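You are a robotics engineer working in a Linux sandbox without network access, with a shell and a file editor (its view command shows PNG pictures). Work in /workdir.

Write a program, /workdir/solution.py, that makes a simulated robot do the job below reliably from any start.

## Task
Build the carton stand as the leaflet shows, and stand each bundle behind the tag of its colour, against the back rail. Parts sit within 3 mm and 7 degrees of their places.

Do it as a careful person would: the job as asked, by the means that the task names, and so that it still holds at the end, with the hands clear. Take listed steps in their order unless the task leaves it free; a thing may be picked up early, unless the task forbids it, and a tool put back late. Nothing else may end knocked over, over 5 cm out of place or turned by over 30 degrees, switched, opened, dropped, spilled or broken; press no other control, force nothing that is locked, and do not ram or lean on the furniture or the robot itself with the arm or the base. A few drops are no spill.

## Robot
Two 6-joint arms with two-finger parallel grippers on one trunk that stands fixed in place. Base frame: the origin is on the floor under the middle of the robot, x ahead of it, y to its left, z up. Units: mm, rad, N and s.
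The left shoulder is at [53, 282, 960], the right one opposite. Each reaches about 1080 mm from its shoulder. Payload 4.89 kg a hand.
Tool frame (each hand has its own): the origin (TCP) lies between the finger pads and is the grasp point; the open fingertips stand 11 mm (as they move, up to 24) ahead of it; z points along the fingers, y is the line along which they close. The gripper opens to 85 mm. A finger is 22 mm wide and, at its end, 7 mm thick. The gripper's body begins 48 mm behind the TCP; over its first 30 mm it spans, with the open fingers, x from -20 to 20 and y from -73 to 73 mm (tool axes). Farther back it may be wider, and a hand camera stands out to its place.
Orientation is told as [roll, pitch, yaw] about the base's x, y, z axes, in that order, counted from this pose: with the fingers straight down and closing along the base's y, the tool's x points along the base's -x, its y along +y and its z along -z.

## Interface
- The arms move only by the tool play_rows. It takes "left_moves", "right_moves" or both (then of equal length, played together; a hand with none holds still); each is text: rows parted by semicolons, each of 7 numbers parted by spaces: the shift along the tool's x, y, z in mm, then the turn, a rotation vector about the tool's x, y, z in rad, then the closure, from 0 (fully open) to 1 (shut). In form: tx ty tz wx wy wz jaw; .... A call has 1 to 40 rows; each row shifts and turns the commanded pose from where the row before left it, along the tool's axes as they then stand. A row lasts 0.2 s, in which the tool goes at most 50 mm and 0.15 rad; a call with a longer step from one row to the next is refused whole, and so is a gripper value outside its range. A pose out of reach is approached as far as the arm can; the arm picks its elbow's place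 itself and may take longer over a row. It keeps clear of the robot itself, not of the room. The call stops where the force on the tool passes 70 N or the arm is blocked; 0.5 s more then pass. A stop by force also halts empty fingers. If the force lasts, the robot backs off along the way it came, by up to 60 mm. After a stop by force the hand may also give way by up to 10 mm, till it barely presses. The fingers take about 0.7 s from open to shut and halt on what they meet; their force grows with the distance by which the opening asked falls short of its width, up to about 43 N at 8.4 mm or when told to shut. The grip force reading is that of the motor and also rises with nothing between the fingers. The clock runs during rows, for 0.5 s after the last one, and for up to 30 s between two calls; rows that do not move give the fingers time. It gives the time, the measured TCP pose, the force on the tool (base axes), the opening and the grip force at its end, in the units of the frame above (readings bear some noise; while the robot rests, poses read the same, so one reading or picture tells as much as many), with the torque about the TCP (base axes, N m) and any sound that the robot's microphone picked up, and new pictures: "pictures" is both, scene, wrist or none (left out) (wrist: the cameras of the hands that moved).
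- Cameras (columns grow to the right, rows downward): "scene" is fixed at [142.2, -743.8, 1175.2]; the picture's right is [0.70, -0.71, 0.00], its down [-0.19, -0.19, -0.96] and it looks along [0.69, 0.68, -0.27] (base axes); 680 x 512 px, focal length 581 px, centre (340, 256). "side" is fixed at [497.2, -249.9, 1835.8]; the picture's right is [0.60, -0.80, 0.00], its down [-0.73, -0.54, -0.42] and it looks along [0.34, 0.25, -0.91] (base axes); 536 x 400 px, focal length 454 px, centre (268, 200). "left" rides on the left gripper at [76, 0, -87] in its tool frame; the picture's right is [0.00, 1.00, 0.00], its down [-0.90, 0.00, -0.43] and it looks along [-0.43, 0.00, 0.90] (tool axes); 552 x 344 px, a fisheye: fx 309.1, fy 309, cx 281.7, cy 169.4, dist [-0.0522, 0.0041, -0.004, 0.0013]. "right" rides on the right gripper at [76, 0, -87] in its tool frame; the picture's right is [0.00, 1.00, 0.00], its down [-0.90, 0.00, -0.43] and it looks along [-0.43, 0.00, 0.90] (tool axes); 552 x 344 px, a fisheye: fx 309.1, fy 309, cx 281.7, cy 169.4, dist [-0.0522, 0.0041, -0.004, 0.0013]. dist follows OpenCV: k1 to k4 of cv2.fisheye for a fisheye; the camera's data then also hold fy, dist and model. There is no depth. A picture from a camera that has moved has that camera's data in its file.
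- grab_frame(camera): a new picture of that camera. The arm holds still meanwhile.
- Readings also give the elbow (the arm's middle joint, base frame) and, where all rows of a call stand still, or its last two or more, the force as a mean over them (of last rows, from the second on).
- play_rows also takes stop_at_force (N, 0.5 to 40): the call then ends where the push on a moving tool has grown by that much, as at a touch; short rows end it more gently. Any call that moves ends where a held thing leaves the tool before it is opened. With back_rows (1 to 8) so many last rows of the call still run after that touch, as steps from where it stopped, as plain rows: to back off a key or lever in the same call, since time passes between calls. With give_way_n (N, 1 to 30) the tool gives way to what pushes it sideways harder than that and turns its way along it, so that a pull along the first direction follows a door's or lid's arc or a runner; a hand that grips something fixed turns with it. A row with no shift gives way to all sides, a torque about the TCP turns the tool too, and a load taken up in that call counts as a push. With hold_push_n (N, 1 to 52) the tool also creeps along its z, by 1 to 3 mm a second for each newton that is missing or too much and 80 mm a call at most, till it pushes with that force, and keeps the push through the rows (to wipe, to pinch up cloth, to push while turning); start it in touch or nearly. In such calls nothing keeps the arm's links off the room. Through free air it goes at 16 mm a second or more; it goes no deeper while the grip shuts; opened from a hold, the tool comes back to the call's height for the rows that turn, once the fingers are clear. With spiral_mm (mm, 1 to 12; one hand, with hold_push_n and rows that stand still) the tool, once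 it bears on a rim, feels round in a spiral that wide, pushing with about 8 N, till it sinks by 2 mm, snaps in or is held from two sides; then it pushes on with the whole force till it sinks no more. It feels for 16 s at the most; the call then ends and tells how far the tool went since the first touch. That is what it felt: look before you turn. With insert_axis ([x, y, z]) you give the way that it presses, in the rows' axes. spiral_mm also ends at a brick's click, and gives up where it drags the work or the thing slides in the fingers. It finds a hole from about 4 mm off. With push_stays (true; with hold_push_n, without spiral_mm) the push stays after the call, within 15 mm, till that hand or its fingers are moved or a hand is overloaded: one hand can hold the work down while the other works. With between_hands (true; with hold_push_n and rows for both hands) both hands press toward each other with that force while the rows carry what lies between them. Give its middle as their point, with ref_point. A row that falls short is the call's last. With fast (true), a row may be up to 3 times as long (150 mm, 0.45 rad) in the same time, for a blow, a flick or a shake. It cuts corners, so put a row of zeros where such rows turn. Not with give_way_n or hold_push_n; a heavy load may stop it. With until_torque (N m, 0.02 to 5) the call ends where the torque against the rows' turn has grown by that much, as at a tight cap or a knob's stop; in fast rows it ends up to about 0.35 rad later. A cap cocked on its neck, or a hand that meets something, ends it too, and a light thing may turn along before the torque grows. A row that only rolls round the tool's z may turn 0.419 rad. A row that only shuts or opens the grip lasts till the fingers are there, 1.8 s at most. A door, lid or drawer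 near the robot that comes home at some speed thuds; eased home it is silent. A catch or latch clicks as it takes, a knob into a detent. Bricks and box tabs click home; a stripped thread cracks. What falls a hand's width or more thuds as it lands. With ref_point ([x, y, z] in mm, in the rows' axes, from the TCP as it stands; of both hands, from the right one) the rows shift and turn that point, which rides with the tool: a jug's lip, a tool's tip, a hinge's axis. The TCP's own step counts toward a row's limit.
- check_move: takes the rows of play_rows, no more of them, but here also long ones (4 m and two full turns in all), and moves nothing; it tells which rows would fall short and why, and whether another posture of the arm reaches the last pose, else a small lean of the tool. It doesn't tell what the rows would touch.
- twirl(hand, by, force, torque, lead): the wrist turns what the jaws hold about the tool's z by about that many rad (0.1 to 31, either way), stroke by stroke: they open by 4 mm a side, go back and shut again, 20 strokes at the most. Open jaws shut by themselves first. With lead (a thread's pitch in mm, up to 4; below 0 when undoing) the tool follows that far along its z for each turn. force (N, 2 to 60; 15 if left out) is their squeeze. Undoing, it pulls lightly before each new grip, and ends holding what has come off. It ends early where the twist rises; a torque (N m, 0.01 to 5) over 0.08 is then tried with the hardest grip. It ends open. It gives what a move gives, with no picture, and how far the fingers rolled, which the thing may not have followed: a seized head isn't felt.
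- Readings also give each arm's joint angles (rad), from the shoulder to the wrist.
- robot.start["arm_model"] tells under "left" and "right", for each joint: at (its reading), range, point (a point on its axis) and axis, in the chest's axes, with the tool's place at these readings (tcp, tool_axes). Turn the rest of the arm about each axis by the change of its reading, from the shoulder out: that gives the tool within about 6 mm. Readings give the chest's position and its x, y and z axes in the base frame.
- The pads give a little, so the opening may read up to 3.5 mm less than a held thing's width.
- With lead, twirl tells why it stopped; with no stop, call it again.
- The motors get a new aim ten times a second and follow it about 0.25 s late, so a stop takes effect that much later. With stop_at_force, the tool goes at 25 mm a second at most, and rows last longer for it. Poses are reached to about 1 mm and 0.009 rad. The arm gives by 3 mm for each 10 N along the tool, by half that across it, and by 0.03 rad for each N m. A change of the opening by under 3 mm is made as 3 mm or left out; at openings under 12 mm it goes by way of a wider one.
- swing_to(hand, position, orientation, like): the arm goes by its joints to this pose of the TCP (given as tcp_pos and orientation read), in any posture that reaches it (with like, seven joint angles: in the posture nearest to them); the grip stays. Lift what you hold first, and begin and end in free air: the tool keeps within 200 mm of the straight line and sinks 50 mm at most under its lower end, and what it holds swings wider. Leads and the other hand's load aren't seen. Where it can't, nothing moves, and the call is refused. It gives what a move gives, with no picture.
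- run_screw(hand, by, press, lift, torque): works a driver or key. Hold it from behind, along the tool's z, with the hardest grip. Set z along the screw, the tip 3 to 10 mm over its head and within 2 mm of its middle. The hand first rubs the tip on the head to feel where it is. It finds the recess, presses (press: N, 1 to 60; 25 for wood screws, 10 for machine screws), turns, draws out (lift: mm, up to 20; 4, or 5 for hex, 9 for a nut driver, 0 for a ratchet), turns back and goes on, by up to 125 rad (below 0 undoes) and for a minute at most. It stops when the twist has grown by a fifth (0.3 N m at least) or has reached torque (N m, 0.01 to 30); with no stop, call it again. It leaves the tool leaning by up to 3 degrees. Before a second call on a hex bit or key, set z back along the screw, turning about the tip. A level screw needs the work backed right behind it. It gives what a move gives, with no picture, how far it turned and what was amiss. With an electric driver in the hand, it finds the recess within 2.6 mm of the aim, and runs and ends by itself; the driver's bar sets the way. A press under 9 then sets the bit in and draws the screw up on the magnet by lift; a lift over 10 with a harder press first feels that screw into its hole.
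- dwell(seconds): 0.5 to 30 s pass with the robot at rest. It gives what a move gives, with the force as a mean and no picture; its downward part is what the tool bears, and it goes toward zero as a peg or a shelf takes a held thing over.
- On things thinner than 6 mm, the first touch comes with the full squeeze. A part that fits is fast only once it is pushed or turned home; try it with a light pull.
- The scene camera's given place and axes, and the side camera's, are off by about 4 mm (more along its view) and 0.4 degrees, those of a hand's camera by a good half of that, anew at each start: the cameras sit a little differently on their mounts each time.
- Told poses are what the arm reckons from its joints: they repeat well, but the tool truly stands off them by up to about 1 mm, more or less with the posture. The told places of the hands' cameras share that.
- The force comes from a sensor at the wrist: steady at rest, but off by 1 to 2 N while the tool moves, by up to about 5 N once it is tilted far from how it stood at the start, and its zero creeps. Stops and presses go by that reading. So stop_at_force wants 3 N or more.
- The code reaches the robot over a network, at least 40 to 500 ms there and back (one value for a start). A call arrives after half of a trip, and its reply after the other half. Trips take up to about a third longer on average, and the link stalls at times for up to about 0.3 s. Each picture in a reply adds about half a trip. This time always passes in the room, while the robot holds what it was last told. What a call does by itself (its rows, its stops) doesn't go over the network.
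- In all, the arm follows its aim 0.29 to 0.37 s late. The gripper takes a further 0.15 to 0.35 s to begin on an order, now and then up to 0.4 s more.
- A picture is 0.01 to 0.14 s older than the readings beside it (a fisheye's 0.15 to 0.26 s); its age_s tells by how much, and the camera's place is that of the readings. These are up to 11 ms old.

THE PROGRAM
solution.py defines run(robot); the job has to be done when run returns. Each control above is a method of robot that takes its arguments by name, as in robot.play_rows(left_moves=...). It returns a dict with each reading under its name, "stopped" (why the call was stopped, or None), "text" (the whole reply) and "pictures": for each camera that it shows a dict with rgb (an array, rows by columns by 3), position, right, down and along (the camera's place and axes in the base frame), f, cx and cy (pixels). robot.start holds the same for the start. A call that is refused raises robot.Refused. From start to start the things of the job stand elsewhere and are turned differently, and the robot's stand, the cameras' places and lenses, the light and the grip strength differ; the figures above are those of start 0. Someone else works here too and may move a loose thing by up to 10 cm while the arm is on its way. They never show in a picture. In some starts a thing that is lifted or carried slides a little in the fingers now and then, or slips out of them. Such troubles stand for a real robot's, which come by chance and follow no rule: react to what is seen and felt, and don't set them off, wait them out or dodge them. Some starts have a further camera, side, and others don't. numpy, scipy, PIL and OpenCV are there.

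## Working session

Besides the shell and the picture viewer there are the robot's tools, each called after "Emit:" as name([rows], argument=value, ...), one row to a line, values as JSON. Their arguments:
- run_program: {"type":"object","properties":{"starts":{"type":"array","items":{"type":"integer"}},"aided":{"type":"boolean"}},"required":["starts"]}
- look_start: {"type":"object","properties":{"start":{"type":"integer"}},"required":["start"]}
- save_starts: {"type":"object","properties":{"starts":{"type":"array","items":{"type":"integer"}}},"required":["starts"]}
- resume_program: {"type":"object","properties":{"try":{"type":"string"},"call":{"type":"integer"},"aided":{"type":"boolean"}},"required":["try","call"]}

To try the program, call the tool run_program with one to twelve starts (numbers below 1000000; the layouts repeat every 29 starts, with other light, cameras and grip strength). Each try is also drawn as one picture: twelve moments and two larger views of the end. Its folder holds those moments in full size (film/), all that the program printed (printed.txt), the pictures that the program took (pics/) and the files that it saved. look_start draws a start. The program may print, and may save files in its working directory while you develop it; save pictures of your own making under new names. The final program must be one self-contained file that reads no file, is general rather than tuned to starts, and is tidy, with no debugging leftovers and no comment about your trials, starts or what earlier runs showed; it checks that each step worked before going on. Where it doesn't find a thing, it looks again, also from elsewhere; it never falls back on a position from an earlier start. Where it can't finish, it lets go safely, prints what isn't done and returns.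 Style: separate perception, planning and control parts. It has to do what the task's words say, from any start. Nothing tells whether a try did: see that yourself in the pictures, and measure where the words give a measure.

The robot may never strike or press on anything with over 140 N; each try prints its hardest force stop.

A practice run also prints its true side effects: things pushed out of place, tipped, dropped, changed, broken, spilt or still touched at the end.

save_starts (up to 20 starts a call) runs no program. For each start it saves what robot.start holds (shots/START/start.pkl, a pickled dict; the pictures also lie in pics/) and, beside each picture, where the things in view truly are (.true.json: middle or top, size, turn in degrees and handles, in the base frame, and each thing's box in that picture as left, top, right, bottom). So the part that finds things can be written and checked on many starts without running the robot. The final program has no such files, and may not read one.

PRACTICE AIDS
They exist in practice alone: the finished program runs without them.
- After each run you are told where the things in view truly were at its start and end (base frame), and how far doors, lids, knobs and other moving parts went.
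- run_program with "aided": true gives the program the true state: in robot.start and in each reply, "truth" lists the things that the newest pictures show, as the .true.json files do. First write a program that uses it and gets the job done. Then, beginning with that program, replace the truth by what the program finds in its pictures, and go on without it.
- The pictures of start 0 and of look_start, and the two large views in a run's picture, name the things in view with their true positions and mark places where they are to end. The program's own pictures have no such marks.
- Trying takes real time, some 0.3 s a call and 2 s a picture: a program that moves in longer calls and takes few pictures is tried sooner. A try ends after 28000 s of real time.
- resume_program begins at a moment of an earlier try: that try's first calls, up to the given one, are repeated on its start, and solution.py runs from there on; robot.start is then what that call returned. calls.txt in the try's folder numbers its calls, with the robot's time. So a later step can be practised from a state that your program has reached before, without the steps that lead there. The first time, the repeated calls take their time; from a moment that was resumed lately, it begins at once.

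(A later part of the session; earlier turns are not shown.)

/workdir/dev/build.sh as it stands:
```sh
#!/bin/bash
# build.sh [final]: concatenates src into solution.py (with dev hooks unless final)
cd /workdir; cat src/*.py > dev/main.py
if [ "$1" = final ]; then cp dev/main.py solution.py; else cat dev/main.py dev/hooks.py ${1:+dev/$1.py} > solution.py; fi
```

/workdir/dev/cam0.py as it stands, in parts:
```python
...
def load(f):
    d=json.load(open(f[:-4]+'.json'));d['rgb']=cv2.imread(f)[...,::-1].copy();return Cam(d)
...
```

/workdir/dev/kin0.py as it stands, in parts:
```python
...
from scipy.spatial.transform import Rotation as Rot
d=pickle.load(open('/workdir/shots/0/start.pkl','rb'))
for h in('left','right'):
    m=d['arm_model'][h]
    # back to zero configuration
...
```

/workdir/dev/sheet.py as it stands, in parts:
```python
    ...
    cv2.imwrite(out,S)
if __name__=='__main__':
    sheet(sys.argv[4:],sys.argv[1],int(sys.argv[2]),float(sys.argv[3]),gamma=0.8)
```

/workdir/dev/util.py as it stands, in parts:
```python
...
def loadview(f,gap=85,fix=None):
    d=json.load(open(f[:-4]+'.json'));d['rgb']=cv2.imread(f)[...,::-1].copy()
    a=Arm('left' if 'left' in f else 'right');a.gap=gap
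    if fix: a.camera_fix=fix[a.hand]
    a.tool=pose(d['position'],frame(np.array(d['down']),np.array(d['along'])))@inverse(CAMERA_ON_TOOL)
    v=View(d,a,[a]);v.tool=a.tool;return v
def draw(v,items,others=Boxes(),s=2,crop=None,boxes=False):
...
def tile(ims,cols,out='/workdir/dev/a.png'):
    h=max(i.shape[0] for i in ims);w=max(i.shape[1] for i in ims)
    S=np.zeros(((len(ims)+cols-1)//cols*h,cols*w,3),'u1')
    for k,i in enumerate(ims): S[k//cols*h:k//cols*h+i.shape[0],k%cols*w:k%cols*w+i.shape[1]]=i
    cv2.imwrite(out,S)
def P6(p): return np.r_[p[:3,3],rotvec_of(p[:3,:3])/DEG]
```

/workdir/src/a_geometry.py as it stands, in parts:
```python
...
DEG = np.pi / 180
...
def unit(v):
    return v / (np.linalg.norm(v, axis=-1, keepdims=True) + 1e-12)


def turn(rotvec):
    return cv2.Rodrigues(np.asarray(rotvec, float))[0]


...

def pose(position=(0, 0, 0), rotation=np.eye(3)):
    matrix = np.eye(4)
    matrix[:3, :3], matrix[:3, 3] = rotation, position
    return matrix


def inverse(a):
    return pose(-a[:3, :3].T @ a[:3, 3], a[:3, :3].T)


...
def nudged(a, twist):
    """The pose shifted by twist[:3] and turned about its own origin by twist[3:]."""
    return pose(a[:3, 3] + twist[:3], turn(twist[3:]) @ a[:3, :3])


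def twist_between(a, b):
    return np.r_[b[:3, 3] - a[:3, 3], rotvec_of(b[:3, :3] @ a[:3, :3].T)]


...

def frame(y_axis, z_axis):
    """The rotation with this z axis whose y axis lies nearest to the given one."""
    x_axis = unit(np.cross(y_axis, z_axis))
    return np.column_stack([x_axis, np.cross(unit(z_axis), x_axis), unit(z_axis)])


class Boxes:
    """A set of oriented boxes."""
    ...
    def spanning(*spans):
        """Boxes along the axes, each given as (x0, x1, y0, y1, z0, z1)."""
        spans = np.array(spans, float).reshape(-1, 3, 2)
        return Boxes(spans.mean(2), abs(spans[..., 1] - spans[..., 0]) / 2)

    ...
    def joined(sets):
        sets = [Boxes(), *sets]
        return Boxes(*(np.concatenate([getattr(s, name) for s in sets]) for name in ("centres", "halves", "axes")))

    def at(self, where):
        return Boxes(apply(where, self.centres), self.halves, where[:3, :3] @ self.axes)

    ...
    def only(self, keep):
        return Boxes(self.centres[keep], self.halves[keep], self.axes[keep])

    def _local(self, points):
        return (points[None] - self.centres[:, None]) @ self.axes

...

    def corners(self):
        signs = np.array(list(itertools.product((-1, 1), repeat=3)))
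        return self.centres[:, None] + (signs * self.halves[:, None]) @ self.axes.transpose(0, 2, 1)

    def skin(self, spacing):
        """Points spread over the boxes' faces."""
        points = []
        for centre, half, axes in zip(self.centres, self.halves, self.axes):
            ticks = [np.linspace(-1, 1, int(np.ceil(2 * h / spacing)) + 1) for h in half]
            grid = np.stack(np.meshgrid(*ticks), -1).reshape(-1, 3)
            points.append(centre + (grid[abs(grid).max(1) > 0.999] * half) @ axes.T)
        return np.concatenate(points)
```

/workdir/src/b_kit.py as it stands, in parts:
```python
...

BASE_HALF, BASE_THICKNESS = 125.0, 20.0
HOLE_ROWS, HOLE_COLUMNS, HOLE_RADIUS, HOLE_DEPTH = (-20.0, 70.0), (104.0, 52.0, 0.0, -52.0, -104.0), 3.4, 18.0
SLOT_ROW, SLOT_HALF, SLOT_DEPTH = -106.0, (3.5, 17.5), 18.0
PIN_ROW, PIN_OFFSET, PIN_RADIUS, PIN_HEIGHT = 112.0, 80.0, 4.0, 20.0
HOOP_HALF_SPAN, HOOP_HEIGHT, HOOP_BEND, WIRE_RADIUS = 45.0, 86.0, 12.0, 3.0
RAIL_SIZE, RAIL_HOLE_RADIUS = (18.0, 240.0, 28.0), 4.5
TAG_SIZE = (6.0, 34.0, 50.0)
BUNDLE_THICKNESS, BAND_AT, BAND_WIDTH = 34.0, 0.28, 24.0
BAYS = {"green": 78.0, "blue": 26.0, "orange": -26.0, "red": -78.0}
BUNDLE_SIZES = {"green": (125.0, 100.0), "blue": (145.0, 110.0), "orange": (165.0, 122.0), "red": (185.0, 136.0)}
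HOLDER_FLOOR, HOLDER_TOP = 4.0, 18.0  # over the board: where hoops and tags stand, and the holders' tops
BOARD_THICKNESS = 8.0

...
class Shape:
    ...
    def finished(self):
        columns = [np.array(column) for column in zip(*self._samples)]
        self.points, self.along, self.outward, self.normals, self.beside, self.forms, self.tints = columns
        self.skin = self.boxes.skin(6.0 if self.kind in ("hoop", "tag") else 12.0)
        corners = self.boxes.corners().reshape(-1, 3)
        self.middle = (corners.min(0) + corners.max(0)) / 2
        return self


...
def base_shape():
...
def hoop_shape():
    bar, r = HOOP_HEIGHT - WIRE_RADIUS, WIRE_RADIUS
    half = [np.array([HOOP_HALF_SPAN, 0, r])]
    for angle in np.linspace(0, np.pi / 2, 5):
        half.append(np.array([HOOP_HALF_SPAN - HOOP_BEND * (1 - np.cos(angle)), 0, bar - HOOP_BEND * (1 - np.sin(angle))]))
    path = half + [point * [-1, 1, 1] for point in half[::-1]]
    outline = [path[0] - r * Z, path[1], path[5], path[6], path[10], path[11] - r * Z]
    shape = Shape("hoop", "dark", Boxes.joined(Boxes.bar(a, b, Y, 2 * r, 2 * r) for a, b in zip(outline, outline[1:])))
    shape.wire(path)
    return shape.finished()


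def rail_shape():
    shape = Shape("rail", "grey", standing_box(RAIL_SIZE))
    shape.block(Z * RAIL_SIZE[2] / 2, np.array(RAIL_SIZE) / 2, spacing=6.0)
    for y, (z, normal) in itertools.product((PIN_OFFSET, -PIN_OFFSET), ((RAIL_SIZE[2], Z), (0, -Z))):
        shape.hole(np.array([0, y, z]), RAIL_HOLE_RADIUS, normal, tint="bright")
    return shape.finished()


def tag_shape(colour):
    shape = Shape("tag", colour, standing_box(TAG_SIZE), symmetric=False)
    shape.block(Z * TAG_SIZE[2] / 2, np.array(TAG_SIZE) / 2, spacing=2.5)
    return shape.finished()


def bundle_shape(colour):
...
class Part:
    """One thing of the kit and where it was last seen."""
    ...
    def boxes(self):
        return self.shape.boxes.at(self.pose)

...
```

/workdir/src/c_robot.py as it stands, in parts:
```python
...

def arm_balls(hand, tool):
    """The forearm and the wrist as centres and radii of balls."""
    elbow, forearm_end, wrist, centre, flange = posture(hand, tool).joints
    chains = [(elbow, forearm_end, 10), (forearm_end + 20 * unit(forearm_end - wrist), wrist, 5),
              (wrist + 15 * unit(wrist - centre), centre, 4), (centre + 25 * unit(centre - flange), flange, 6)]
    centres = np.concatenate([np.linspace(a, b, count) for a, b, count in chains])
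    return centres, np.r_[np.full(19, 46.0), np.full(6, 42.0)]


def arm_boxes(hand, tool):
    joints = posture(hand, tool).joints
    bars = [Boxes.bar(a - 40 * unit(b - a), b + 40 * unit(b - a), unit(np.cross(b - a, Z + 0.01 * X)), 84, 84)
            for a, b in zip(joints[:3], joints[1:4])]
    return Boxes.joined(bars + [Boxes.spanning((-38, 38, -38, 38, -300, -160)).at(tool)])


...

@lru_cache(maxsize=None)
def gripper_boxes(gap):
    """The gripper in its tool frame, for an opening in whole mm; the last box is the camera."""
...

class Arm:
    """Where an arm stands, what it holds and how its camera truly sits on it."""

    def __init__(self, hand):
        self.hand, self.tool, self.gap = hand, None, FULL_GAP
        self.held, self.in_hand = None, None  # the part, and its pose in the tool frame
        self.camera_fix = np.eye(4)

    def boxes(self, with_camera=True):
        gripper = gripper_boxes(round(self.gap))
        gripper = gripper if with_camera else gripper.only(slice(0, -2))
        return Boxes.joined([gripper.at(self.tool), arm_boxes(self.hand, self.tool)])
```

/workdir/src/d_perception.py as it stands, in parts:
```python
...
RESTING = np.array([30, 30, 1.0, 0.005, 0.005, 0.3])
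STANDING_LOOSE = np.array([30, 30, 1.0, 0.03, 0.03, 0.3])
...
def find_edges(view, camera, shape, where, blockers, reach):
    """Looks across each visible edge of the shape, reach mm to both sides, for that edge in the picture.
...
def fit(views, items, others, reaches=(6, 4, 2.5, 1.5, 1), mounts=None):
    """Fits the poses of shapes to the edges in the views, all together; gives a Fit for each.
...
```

View /workdir/dev/a.png

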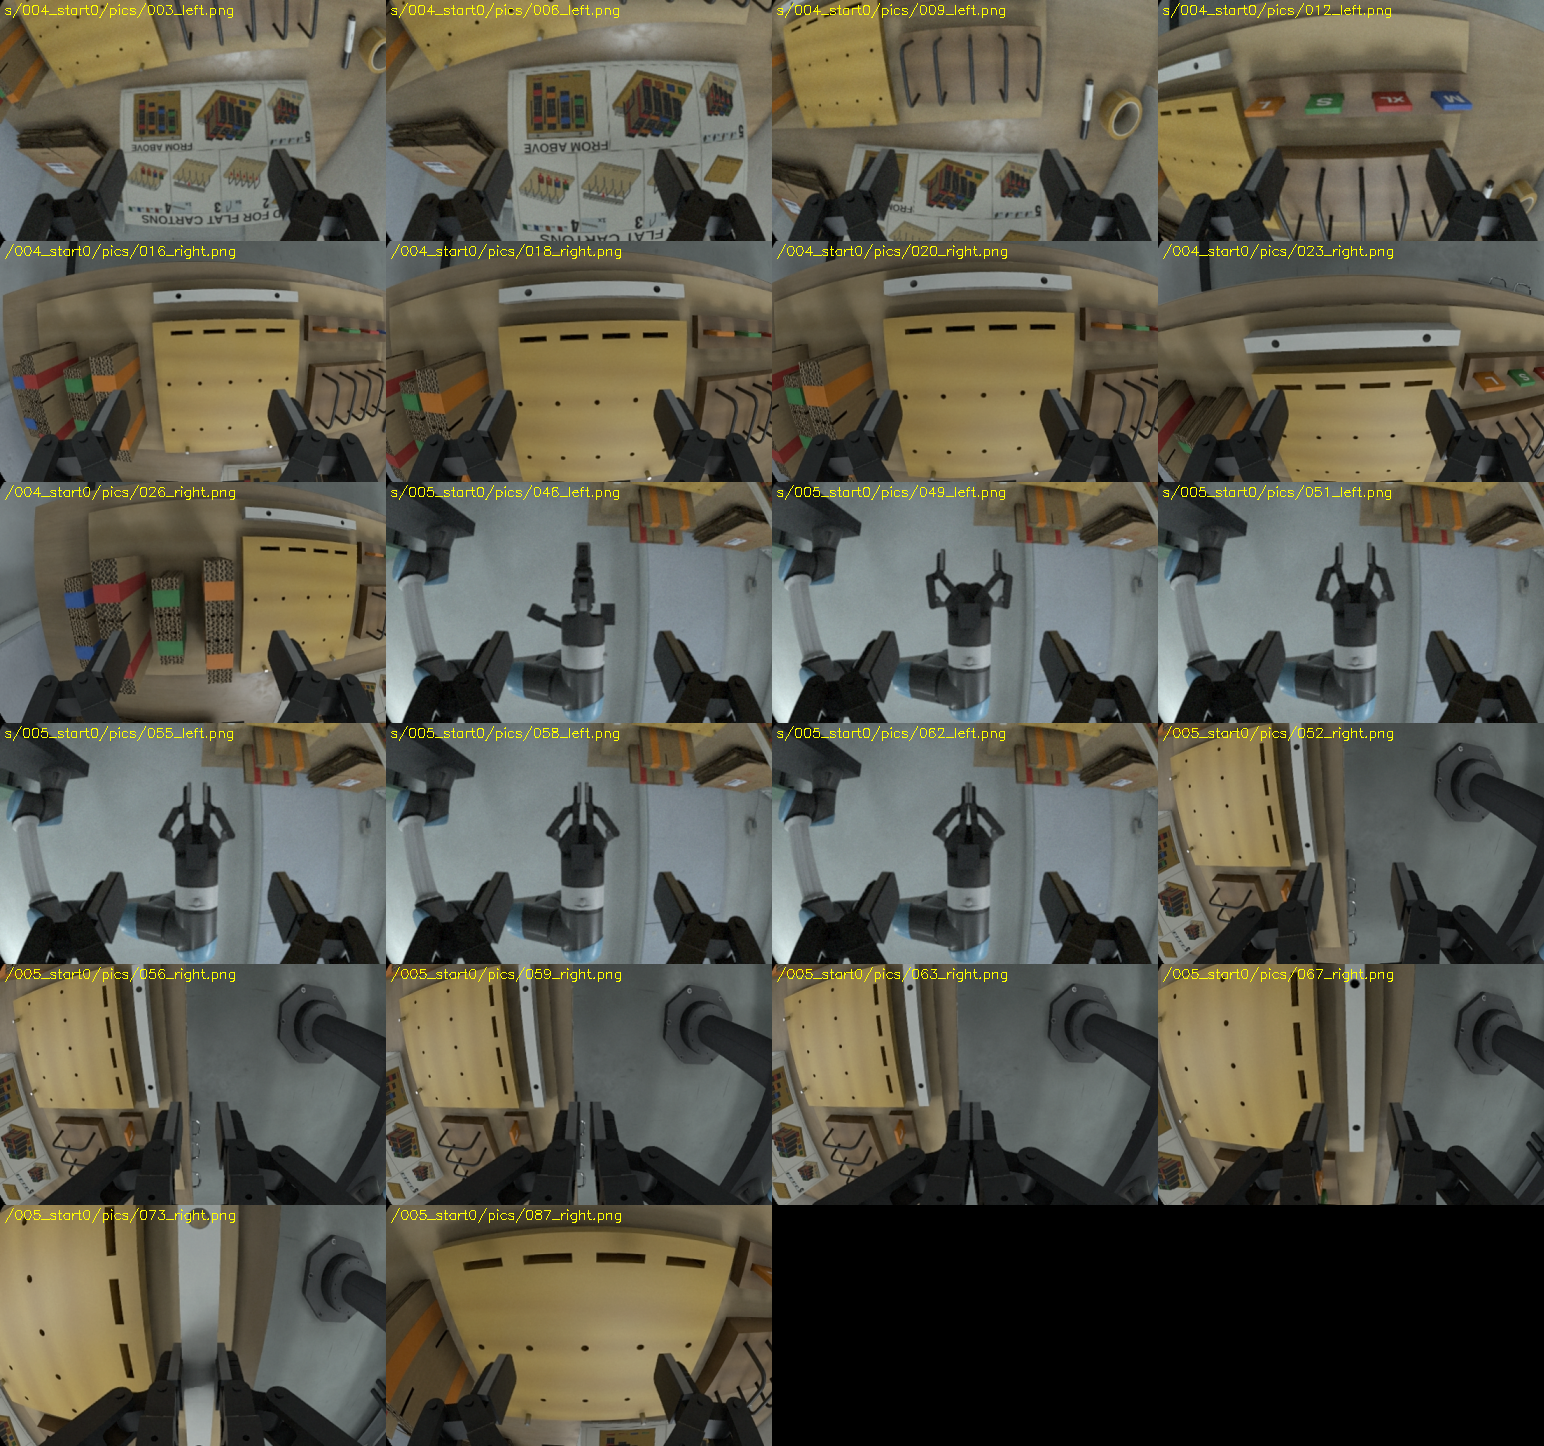

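```bash
cd /workdir && sed -i 's/^BASE_HALF, BASE_THICKNESS = 125.0, 20.0/BASE_HALF, BASE_THICKNESS = 125.0, 22.0/; s/(104.0, 52.0, 0.0, -52.0, -104.0), 3.4, 18.0/(104.0, 52.0, 0.0, -52.0, -104.0), 3.4, 20.0/; s/112.0, 80.0, 4.0, 20.0/112.0, 80.0, 4.0, 18.0/' src/b_kit.py && dev/build.sh && cat > dev/t1.py <<'E'
from util import *
R='/workdir/runs/'
F=[(R+'004_start0/pics/%s.png'%n,85) for n in '000_left 000_right 003_left 006_left 009_left 012_left 016_right 018_right 020_right 023_right 026_right'.split()]
F+=[(R+'005_start0/pics/%s.png'%n,g) for n,g in [('052_right',85),('056_right',43),('067_right',43)]]
F+=[(R+'006_start0/pics/002_left.png',25)]
views=[loadview(f,g) for f,g in F]
B0=pose((898,-81,780),turn(Z*2*DEG))
def rel(u,v,z): return B0@pose((u,v,z-780))
truthp={'rail':rel(-165,0,758)}
parts=[Part('base',base_shape(),B0),Part('rail',rail_shape(),rel(-165,0,758))]
parts+=[Part('hoop%d'%i,hoop_shape(),rel(20,180+45*i,762)) for i in range(5)]
for i,c in enumerate(['orange','green','red','blue']):
    parts+=[Part(c+' tag',tag_shape(c),rel(-110,173+64*i,762)),Part(c+' bundle',bundle_shape(c),rel(-10,-175-66*i,758))]
holders=Boxes.spanning((-134,-86,146,392,-22,-4),(-45,85,155,385,-22,-4)).at(B0)
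m={}
f=fit(views,[(parts[0].shape,B0,RESTING*[1,1,5,1,1,1])],Boxes.joined([p.boxes() for p in parts[1:]]),reaches=(10,8,6,4,3,2,1.5,1,1),mounts=m)
print(P6(f[0].pose),f[0].support,{h:P6(m[h]) for h in m})
parts[0].pose=f[0].pose
views=[loadview(f,g,m) for f,g in F]
def others(p): return Boxes.joined([holders]+[q.boxes() for q in parts if q is not p])
if __name__=='__main__':
  for p in parts[1:]:
    f=fit(views,[(p.shape,p.pose,STANDING_LOOSE*[1,1,5,1,1,1])],others(p))[0]
    print(p.name,P6(inverse(p.pose)@f.pose),round(f.support,2),f.count,f.spread[:3],f.spread[3:]/DEG)
  pickle.dump(m,open('/workdir/dev/m0.pkl','wb'))
  tile([draw(views[k],[(p.shape,p.pose) for p in parts],holders,s=3,crop=c) for k,c in [(4,(150,10,420,180)),(5,(100,80,460,344)),(10,(60,40,330,330)),(14,(120,0,440,250))]],2)
E
cd dev && python t1.py
```

```text
[898.28 -81.39 780.75   0.06   0.03   2.06] 0.9985261606484893 {'left': array([-0.24,  0.53,  0.46,  0.06,  0.14,  0.01]), 'right': array([-0.07,  0.97, -3.14, -0.35, -0.12,  0.13])}
rail [ 0.11 -0.5   0.82  0.06  0.36  0.06] 0.99 1183.0 [0.22 0.24 0.31] [0.12 0.19 0.04]
hoop0 [-0.46 -0.63 -0.24 -0.03  0.5   0.03] 0.9 649.0 [0.46 0.39 0.43] [0.24 0.38 0.11]
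hoop1 [-0.08 -0.38 -0.01  0.05  0.15  0.05] 0.9 619.0 [0.47 0.4  0.48] [0.22 0.39 0.12]
hoop2 [-0.21 -0.59 -0.21 -0.19 -0.02  0.03] 0.9 639.0 [0.48 0.41 0.48] [0.22 0.34 0.13]
hoop3 [-0.54 -0.68 -0.43 -0.3   0.2   0.15] 0.87 579.0 [0.5  0.52 0.54] [0.31 0.36 0.15]
hoop4 [-0.76 -0.49  0.05 -0.08  0.25  0.19] 0.89 439.0 [0.6  0.64 0.68] [0.41 0.45 0.2 ]
orange tag [ 0.14 -0.64  1.01 -0.22 -0.14 -0.49] 0.98 368.0 [0.38 0.63 0.58] [0.82 0.42 0.31]
orange bundle [ 0.47 -0.31  0.39  0.32  0.27 -0.05] 0.85 1129.0 [0.34 0.33 0.41] [0.12 0.13 0.13]
green tag [ 0.44 -0.89  0.23 -1.11 -0.33 -0.87] 0.86 348.0 [0.48 0.65 0.6 ] [0.78 0.51 0.37]
green bundle [ 0.23 -0.12  0.58  0.53  0.22  0.15] 0.81 382.0 [0.91 0.6  0.61] [0.23 0.42 0.22]
red tag [ 0.12 -0.2  -0.19 -0.17  0.07 -1.71] 0.86 231.0 [0.62 0.68 0.93] [0.79 0.85 0.64]
red bundle [ 1.87 -1.1  -0.52  0.25 -0.02 -0.  ] 0.88 529.0 [0.49 0.55 0.54] [0.18 0.18 0.18]
blue tag [-0.67 -0.98  1.24 -0.52  0.45 -1.62] 0.99 136.0 [0.89 0.95 1.23] [1.01 1.05 0.68]
blue bundle [ 0.76 -3.19 -1.94 -0.04  0.5  -0.32] 0.94 96.0 [2.01 3.09 1.76] [1.52 0.75 0.7 ]
```

View /workdir/dev/a.png

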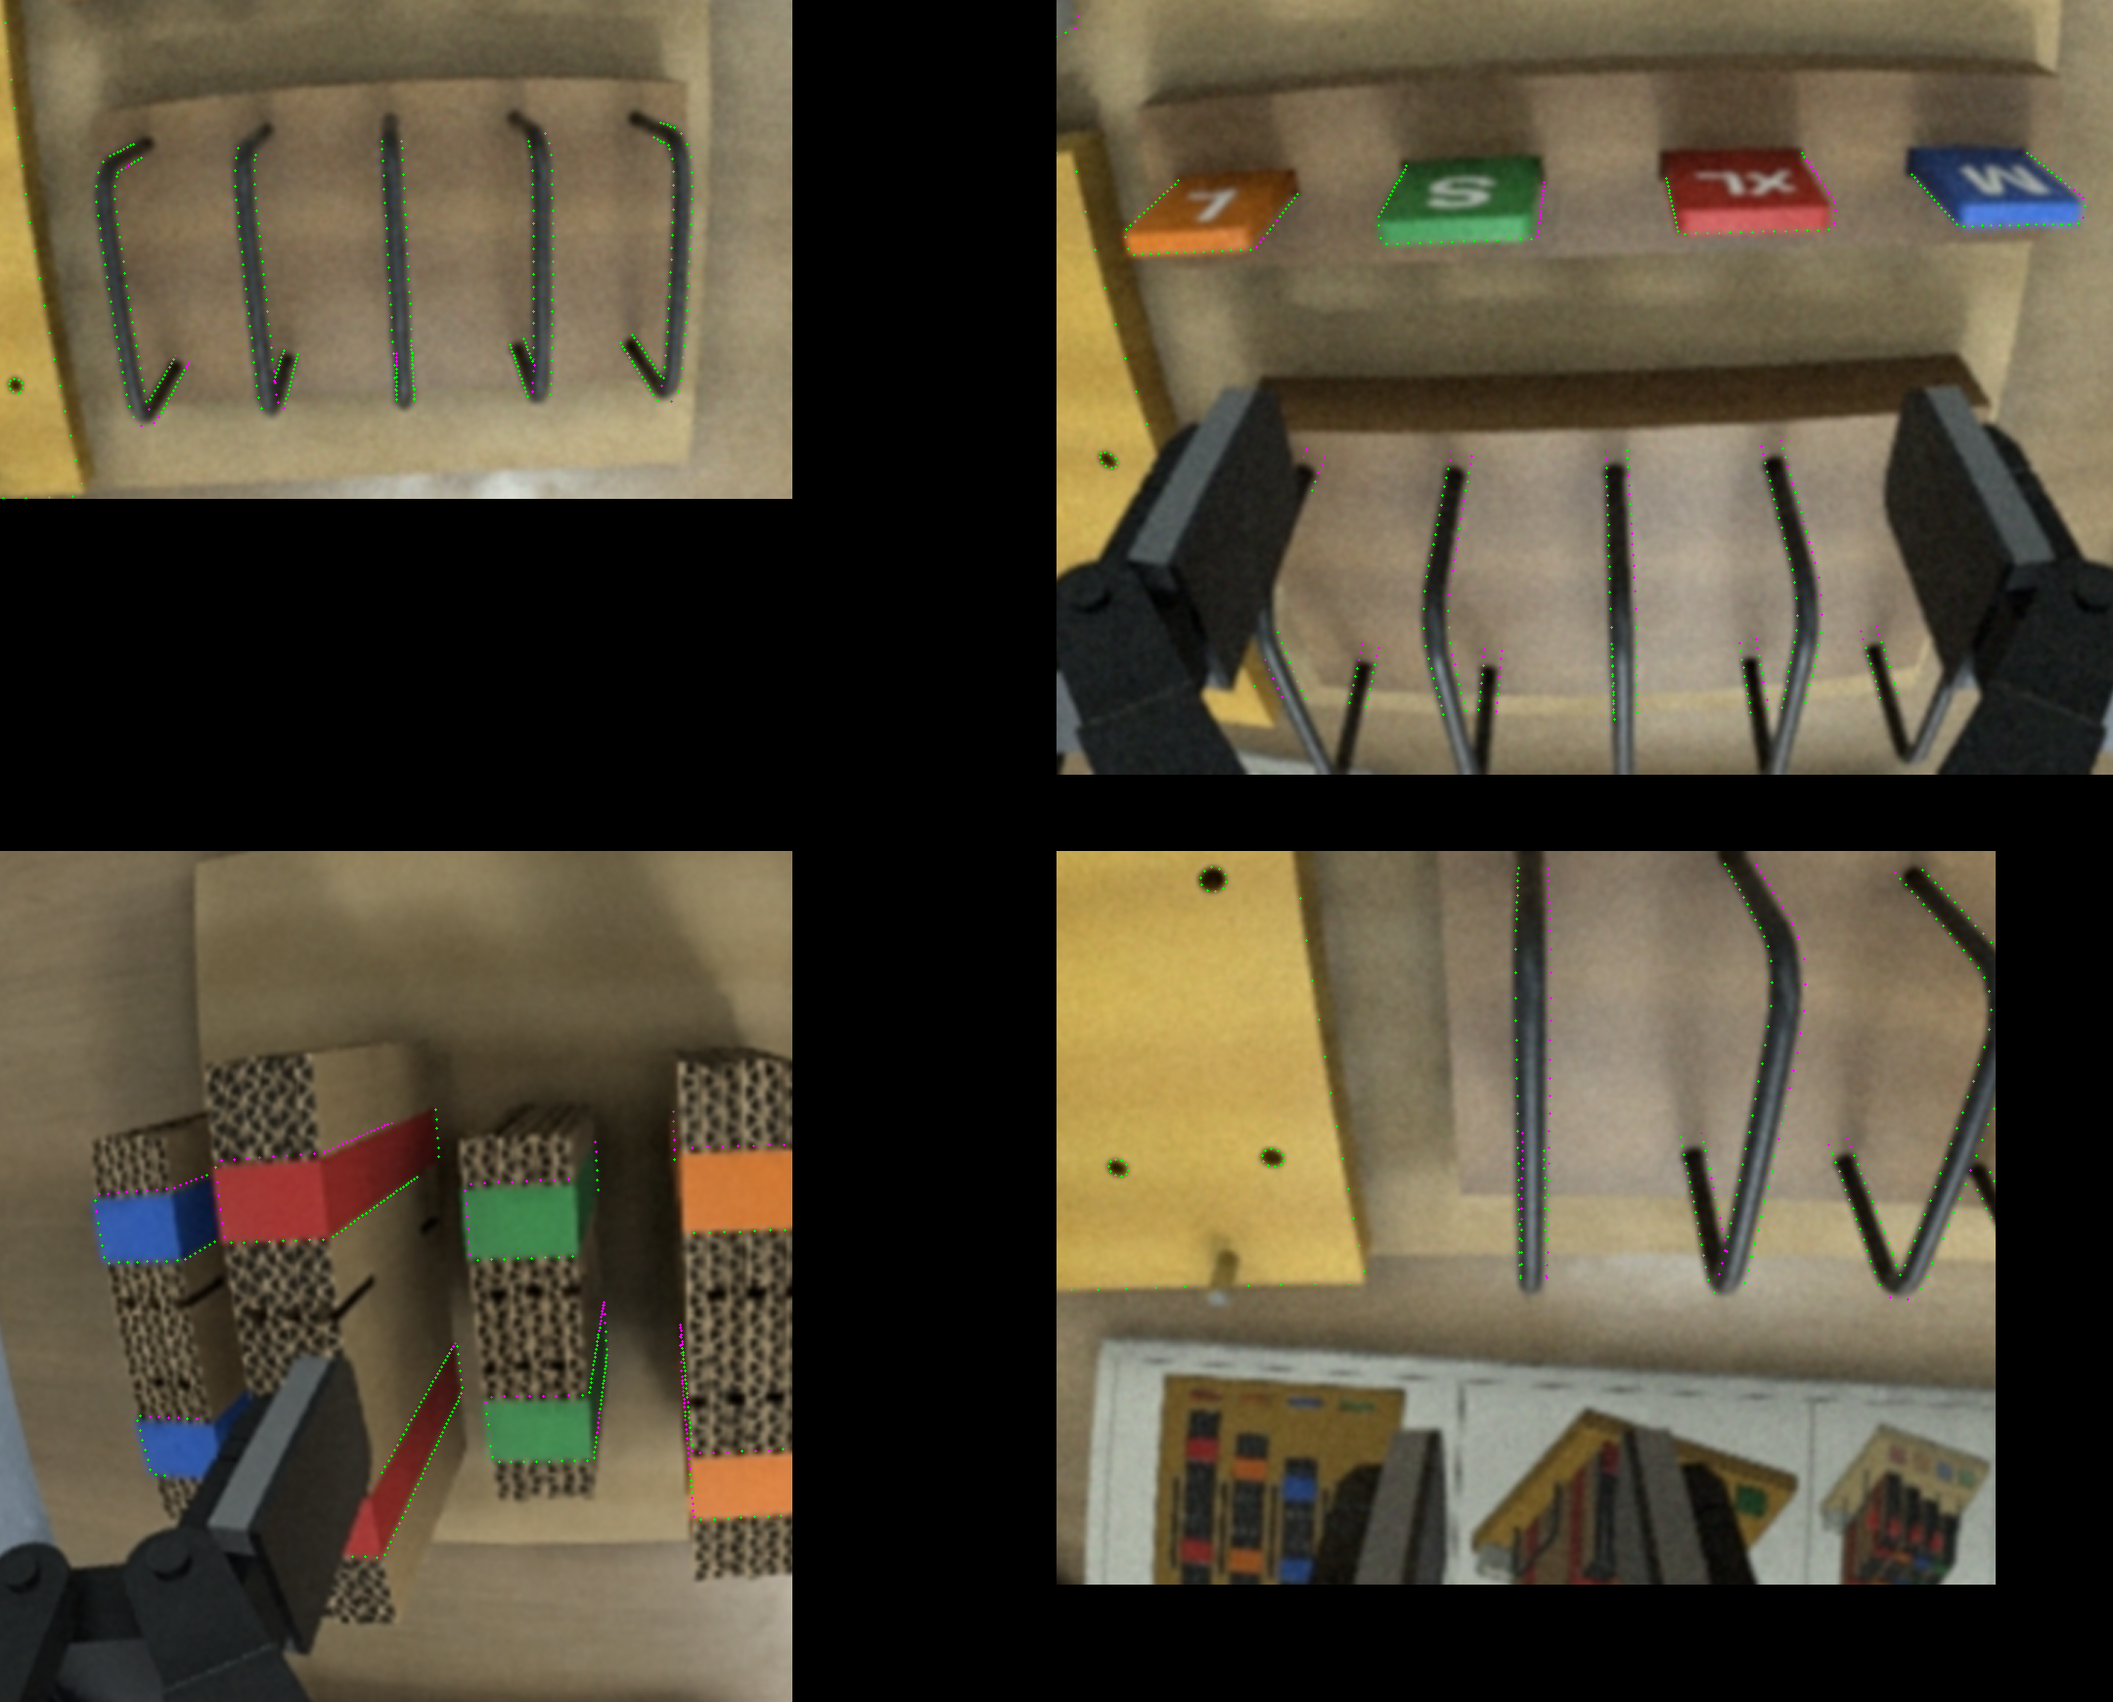

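```bash
cd /workdir/dev && cat > t2.py <<'E'
from t1 import *
def score(ps,oth=None):
    tot=[];ms=[]
    for p in ps:
        o=oth(p) if oth else others(p)
        f=fit(views,[(p.shape,p.pose,RESTING)],o)[0]
        for v in views:
            ff=fit([v],[(p.shape,f.pose,np.array([.5,.5,.5,.002,.002,.002]))],o,reaches=(1.5,1,1))[0]
            e=find_edges(v,v.pose,p.shape,ff.pose,Boxes.joined([o,v.blind]),1.5)
            k=e.found&(e.scale>1.2)
            ms+=list((e.miss/e.scale)[k])
        tot.append(f.support)
    ms=np.array(ms)
    return np.round([np.mean(tot),np.median(ms),np.median(abs(ms-np.median(ms))),np.mean(np.minimum(abs(ms),1))],3),len(ms)
bs=[p for p in parts if p.kind=='bundle']
for at,w in [(0.28,24),(0.28,23),(0.28,22),(0.28,20),(0.27,22),(0.275,22),(0.285,22),(0.29,22)]:
    main.BAND_AT,main.BAND_WIDTH=at,w
    for p in bs:p.shape=bundle_shape(p.name.split()[0])
    print('band',at,w,score(bs))
hs=[p for p in parts if p.kind=='hoop']
for bend,span,r in [(12,45,3),(10,45,3),(8,45,3),(14,45,3),(16,45,3),(12,45.5,3),(12,44.5,3),(12,45,2.75),(12,45,2.5)]:
    main.HOOP_BEND,main.HOOP_HALF_SPAN,main.WIRE_RADIUS=bend,span,r
    for p in hs:p.shape=hoop_shape()
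    print('hoop',bend,span,r,score(hs))
main.HOOP_BEND,main.HOOP_HALF_SPAN,main.WIRE_RADIUS=12,45,3
for p in hs:p.shape=hoop_shape()
for top in [-4,-2,0,2,4,6,8]:
    H=Boxes.spanning((-134,-86,146,392,-22,-4),(-45,85,155,385,-22,top)).at(B0)
    print('top',top,score(hs,lambda p:Boxes.joined([H]+[q.boxes() for q in parts if q is not p])))
print('tags',score([p for p in parts if p.kind=='tag']),'rail',score([parts[1]]),'base',score([parts[0]]))
E
python t2.py
```

```text
[898.28 -81.39 780.75   0.06   0.03   2.06] 0.9985261606484893 {'left': array([-0.24,  0.53,  0.46,  0.06,  0.14,  0.01]), 'right': array([-0.07,  0.97, -3.14, -0.35, -0.12,  0.13])}
band 0.28 24 (array([ 0.87, -0.6 ,  0.45,  0.61]), 117)
band 0.28 23 (array([ 0.95, -0.24,  0.23,  0.33]), 119)
band 0.28 22 (array([0.95, 0.12, 0.19, 0.24]), 122)
band 0.28 20 (array([0.75, 0.12, 0.31, 0.35]), 74)
band 0.27 22 (array([0.84, 0.04, 0.21, 0.33]), 122)
band 0.275 22 (array([0.94, 0.03, 0.18, 0.21]), 124)
band 0.285 22 (array([0.93, 0.16, 0.4 , 0.4 ]), 120)
band 0.29 22 (array([ 0.84, -0.07,  0.66,  0.63]), 121)
hoop 12 45 3 (array([ 0.89, -0.21,  0.13,  0.28]), 462)
hoop 10 45 3 (array([ 0.88, -0.21,  0.14,  0.3 ]), 498)
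hoop 8 45 3 (array([ 0.86, -0.21,  0.15,  0.31]), 492)
hoop 14 45 3 (array([ 0.9 , -0.17,  0.12,  0.25]), 447)
hoop 16 45 3 (array([ 0.9 , -0.18,  0.15,  0.26]), 498)
hoop 12 45.5 3 (array([ 0.89, -0.2 ,  0.16,  0.29]), 475)
hoop 12 44.5 3 (array([ 0.89, -0.19,  0.12,  0.26]), 467)
hoop 12 45 2.75 (array([0.89, 0.03, 0.12, 0.18]), 464)
hoop 12 45 2.5 (array([0.88, 0.26, 0.13, 0.32]), 464)
top -4 (array([ 0.89, -0.21,  0.13,  0.28]), 462)
top -2 (array([ 0.93, -0.21,  0.13,  0.27]), 461)
top 0 (array([ 0.93, -0.21,  0.13,  0.27]), 461)
top 2 (array([ 0.96, -0.21,  0.13,  0.27]), 459)
top 4 (array([ 0.96, -0.21,  0.13,  0.27]), 459)
top 6 (array([ 0.96, -0.21,  0.13,  0.27]), 452)
top 8 (array([ 0.96, -0.21,  0.13,  0.27]), 452)
tags (array([ 0.92, -0.11,  0.23,  0.33]), 176) rail (array([1.  , 0.1 , 0.1 , 0.17]), 182) base (array([ 1.  , -0.01,  0.09,  0.14]), 166)
```

```bash
cd /workdir && python - <<'E'
import pickle,re
d=pickle.load(open('shots/0/start.pkl','rb'))
for j in d['arm_model']['left']['joints'] if 'joints' in d['arm_model']['left'] else d['arm_model']['left']: print(j)
print(d['pictures']['left'].keys(), d['pictures']['left']['down'], d['pictures']['left']['position'])
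s=open('src/a_geometry.py').read()
a=s.index('    def _local(self, points):')
s=s[:a]+'''    def corners(self):
        signs = np.array(list(itertools.product((-1, 1), repeat=3)))
        return self.centres[:, None] + (signs * self.halves[:, None]) @ self.axes.transpose(0, 2, 1)

    def extents(self):
        return np.einsum("bij,bj->bi", abs(self.axes), self.halves)

    def hides(self, eye, points):
        """Which points have a box between them and the eye."""
        low, high = np.vstack([points, eye]).min(0), np.vstack([points, eye]).max(0)
        extents = self.extents()
        near = self.only(((self.centres + extents > low) & (self.centres - extents < high)).all(1))
        start = (eye - near.centres)[:, None] @ near.axes
        way = (points - eye) @ near.axes + 1e-9
        first, second = (-near.halves[:, None] - start) / way, (near.halves[:, None] - start) / way
        enter, leave = np.minimum(first, second).max(2), np.maximum(first, second).min(2)
        return ((enter < leave) & (enter < 1) & (leave > 0)).any(0)

    def distance_to(self, other, enough=25.0):
        """The least gap between these boxes and the other's along a separating axis; below 0 they overlap."""
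        apart = abs(self.centres[:, None] - other.centres) - self.extents()[:, None] - other.extents()
        i, j = np.nonzero(apart.max(2, initial=-np.inf) < enough)
        if not len(i):
            return enough
        a, b = self.axes[i].transpose(0, 2, 1), other.axes[j].transpose(0, 2, 1)
        crossed = np.cross(a[:, :, None], b[:, None]).reshape(-1, 9, 3)
        axes = unit(np.concatenate([a, b, crossed], 1) + 1e-6 * Z).transpose(0, 2, 1)
        gaps = (abs((other.centres[j] - self.centres[i])[:, None] @ axes)
                - self.halves[i, None] @ abs(a @ axes) - other.halves[j, None] @ abs(b @ axes))
        return min(enough, gaps.max(2).min())
'''
s=s.replace('''def frame(y_axis''','''def between(a, b, share):
    return nudged(a, share * twist_between(a, b))


def frame(y_axis''')
open('src/a_geometry.py','w').write(s)

s=open('src/b_kit.py').read()
s=s.replace('45.0, 86.0, 12.0, 3.0','45.0, 86.0, 14.0, 2.8').replace('34.0, 0.28, 24.0','34.0, 0.28, 22.0')
s=s.replace('''HOLDER_FLOOR, HOLDER_TOP = 4.0, 18.0  # over the board: where hoops and tags stand, and the holders' tops
''','''HOLDER_FLOOR = 4.0  # over the board: where hoops and tags stand in their holders
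HOLDER_PIECES = {"hoop": (-65, 65, -25, 25, -HOLDER_FLOOR, 20), "tag": (-24, 24, -32, 32, -HOLDER_FLOOR, 14)}
''')
s=s.replace('''        self.skin = self.boxes.skin(6.0 if self.kind in ("hoop", "tag") else 12.0)
''','')
s=s.replace("bar, r = HOOP_HEIGHT - WIRE_RADIUS, WIRE_RADIUS","bar, r = HOOP_BAR, WIRE_RADIUS").replace("HOOP_HALF_SPAN, HOOP_HEIGHT, HOOP_BEND, WIRE_RADIUS = 45.0, 86.0,","HOOP_HALF_SPAN, HOOP_BAR, HOOP_BEND, WIRE_RADIUS = 45.0, 83.0,")
s=s.replace("half = [np.array([HOOP_HALF_SPAN, 0, r])]","half = [np.array([HOOP_HALF_SPAN, 0, 3.0])]")
open('src/b_kit.py','w').write(s)

s=open('src/c_robot.py').read()
a=s.index('def arm_balls');b=s.index('def arm_boxes')
s=s[:a]+s[b:]
a=s.index('@lru_cache(maxsize=None)\ndef gripper_skin');b=s.index('class Arm')
s=s[:a]+s[b:]
open('src/c_robot.py','w').write(s)
E
python - <<'E'
import pickle
for s in (0,5,12,20):
    d=pickle.load(open(f'/workdir/shots/{s}/start.pkl','rb'))
    print(d['chest position'] if 'chest position' in d else [k for k in d], d['arm_model']['left']['joints'][0] if 'joints' in d['arm_model']['left'] else '')
    p=d['pictures']['left'];print({k:v for k,v in p.items() if k!='rgb'})
E
```

```text
at
range
point
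axis
slides
tcp
tool_axes
dict_keys(['position', 'right', 'down', 'along', 'f', 'cx', 'cy', 'fy', 'dist', 'model', 'age_s', 'rgb']) [ 9.017e-01 -1.000e-04  4.324e-01] [ 566.   257.  1182.8]
[0.0, 0.1, 960.0] 
{'position': array([ 566. ,  257. , 1182.8]), 'right': array([ 5.e-04,  1.e+00, -9.e-04]), 'down': array([ 9.017e-01, -1.000e-04,  4.324e-01]), 'along': array([ 0.4324, -0.001 , -0.9017]), 'f': 309.1, 'cx': 281.7, 'cy': 169.4, 'fy': 309.0, 'dist': array([-0.0522,  0.0041, -0.004 ,  0.0013]), 'model': 'fisheye', 'age_s': 0.213}
[0.1, 0.0, 959.9] 
{'position': array([ 509.9,  293.1, 1136.6]), 'right': array([ 1.e-04,  1.e+00, -7.e-04]), 'down': array([9.025e-01, 1.000e-04, 4.307e-01]), 'along': array([ 4.307e-01, -7.000e-04, -9.025e-01]), 'f': 309.1, 'cx': 281.7, 'cy': 169.4, 'fy': 309.0, 'dist': array([-0.0522,  0.0041, -0.004 ,  0.0013]), 'model': 'fisheye', 'age_s': 0.187}
[-0.0, 0.0, 959.8] 
{'position': array([ 529. ,  217.5, 1140.7]), 'right': array([-1.e-03,  1.e+00, -6.e-04]), 'down': array([0.9013, 0.0012, 0.4333]), 'along': array([ 4.333e-01, -1.000e-04, -9.013e-01]), 'f': 309.1, 'cx': 281.7, 'cy': 169.4, 'fy': 309.0, 'dist': array([-0.0522,  0.0041, -0.004 ,  0.0013]), 'model': 'fisheye', 'age_s': 0.182}
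[0.0, -0.2, 960.0] 
{'position': array([ 468.4,  136.9, 1179.3]), 'right': array([ 1.3e-03,  1.0e+00, -2.0e-04]), 'down': array([ 0.9029, -0.001 ,  0.4298]), 'along': array([ 4.298e-01, -8.000e-04, -9.029e-01]), 'f': 309.1, 'cx': 281.7, 'cy': 169.4, 'fy': 309.0, 'dist': array([-0.0522,  0.0041, -0.004 ,  0.0013]), 'model': 'fisheye', 'age_s': 0.197}
```

```bash
cd /workdir && python - <<'E'
import pickle,numpy as np
np.set_printoptions(precision=3,suppress=True)
d=pickle.load(open('shots/0/start.pkl','rb'))
for h in ('left','right'):
    m=d['arm_model'][h]
    for k in range(len(m['at'])): print(m['at'][k],m['range'][k],m['point'][k],m['axis'][k])
    print(m['tcp'],m['tool_axes'])
print(d['text'][:1500])
E
```

```text
0.04835 [-2.96706, 2.96706] [60.0, 420.0, 0.0] [0.0, 0.0, -1.0]
0.23318 [-1.65806, 1.95477] [53.3, 282.2, 0.0] [0.0483, 0.9988, 0.0]
0.0 [0.0, 0.0] [53.3, 282.2, 0.0] [0.0, 0.0, 0.0]
1.43117 [0.03491, 2.86234] [157.8, 408.3, 413.5] [0.0483, 0.9988, 0.0]
1.66627 [-1.15192, 4.76475] [547.6, 389.4, 376.9] [-0.0483, -0.9988, 0.0]
1.56888 [-2.96706, 2.96706] [541.5, 262.6, 376.9] [0.9988, -0.0483, 0.0019]
0.048 [-3.05433, 3.05433] [641.5, 257.5, 277.0] [-0.0018, 0.002, 1.0]
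[641.8, 257.2, 135.0] [[-1.0, 0.0003, -0.0018], [0.0003, 1.0, -0.002], [0.0018, -0.002, -1.0]]
0.11467 [-2.96706, 2.96706] [60.0, -420.0, 0.0] [0.0, 0.0, 1.0]
0.10088 [-1.65806, 1.95477] [44.2, -282.9, 0.0] [-0.1144, 0.9934, 0.0]
0.0 [0.0, 0.0] [44.2, -282.9, 0.0] [0.0, 0.0, 0.0]
1.61443 [0.03491, 2.86234] [101.7, -408.2, 422.8] [-0.1144, 0.9934, 0.0]
1.71496 [-1.15192, 4.76475] [487.1, -363.8, 366.4] [0.1144, -0.9934, 0.0]
1.57167 [-2.96706, 2.96706] [472.6, -237.6, 366.4] [-0.9934, -0.1144, 0.0004]
0.11502 [-3.05433, 3.05433] [571.9, -226.3, 266.4] [-0.0003, -0.001, -1.0]
[571.8, -226.4, 124.3] [[-1.0, 0.0004, 0.0003], [0.0004, 1.0, -0.001], [-0.0003, -0.001, -1.0]]
clock: 0.0
left_tcp_pos: [641.8, 257.3, 1095.0]
left_orientation: [-0.002, -0.002, 0.0]
left_contact_force: [0.0, 0.0, 0.0]
left_torque: [0.0, 0.0, 0.0]
left_finger_gap: 85.3
left_grip_force: 0.1
left_joint angles: [0.049, 0.234, 0.0, 1.431, 1.667, 1.569, 0.049]
left_elbow: [158.0, 408.0, 1373.0]
right_tcp_pos: [571.8, -226.6, 1084.1]
right_orientation: [-0.002, 0.0, 0.0]
right_contact_force: [0.0, 0.0, 0.0]
right_torque: [0.0, 0.0, 0.0]
right_finger_gap: 85.3
right_grip_force: 0.1
right_joint angles: [0.115, 0.101, 0.0, 1.614, 1.716, 1.573, 0.115]
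right_elbow: [101.9, -408.0, 1383.1]
chest position: [0.0, 0.1, 960.0]
chest axes: [[1.0, -0.0002, 0.0], [0.0002, 1.0, 0.0], [0.0, 0.0, 1.0]]
```

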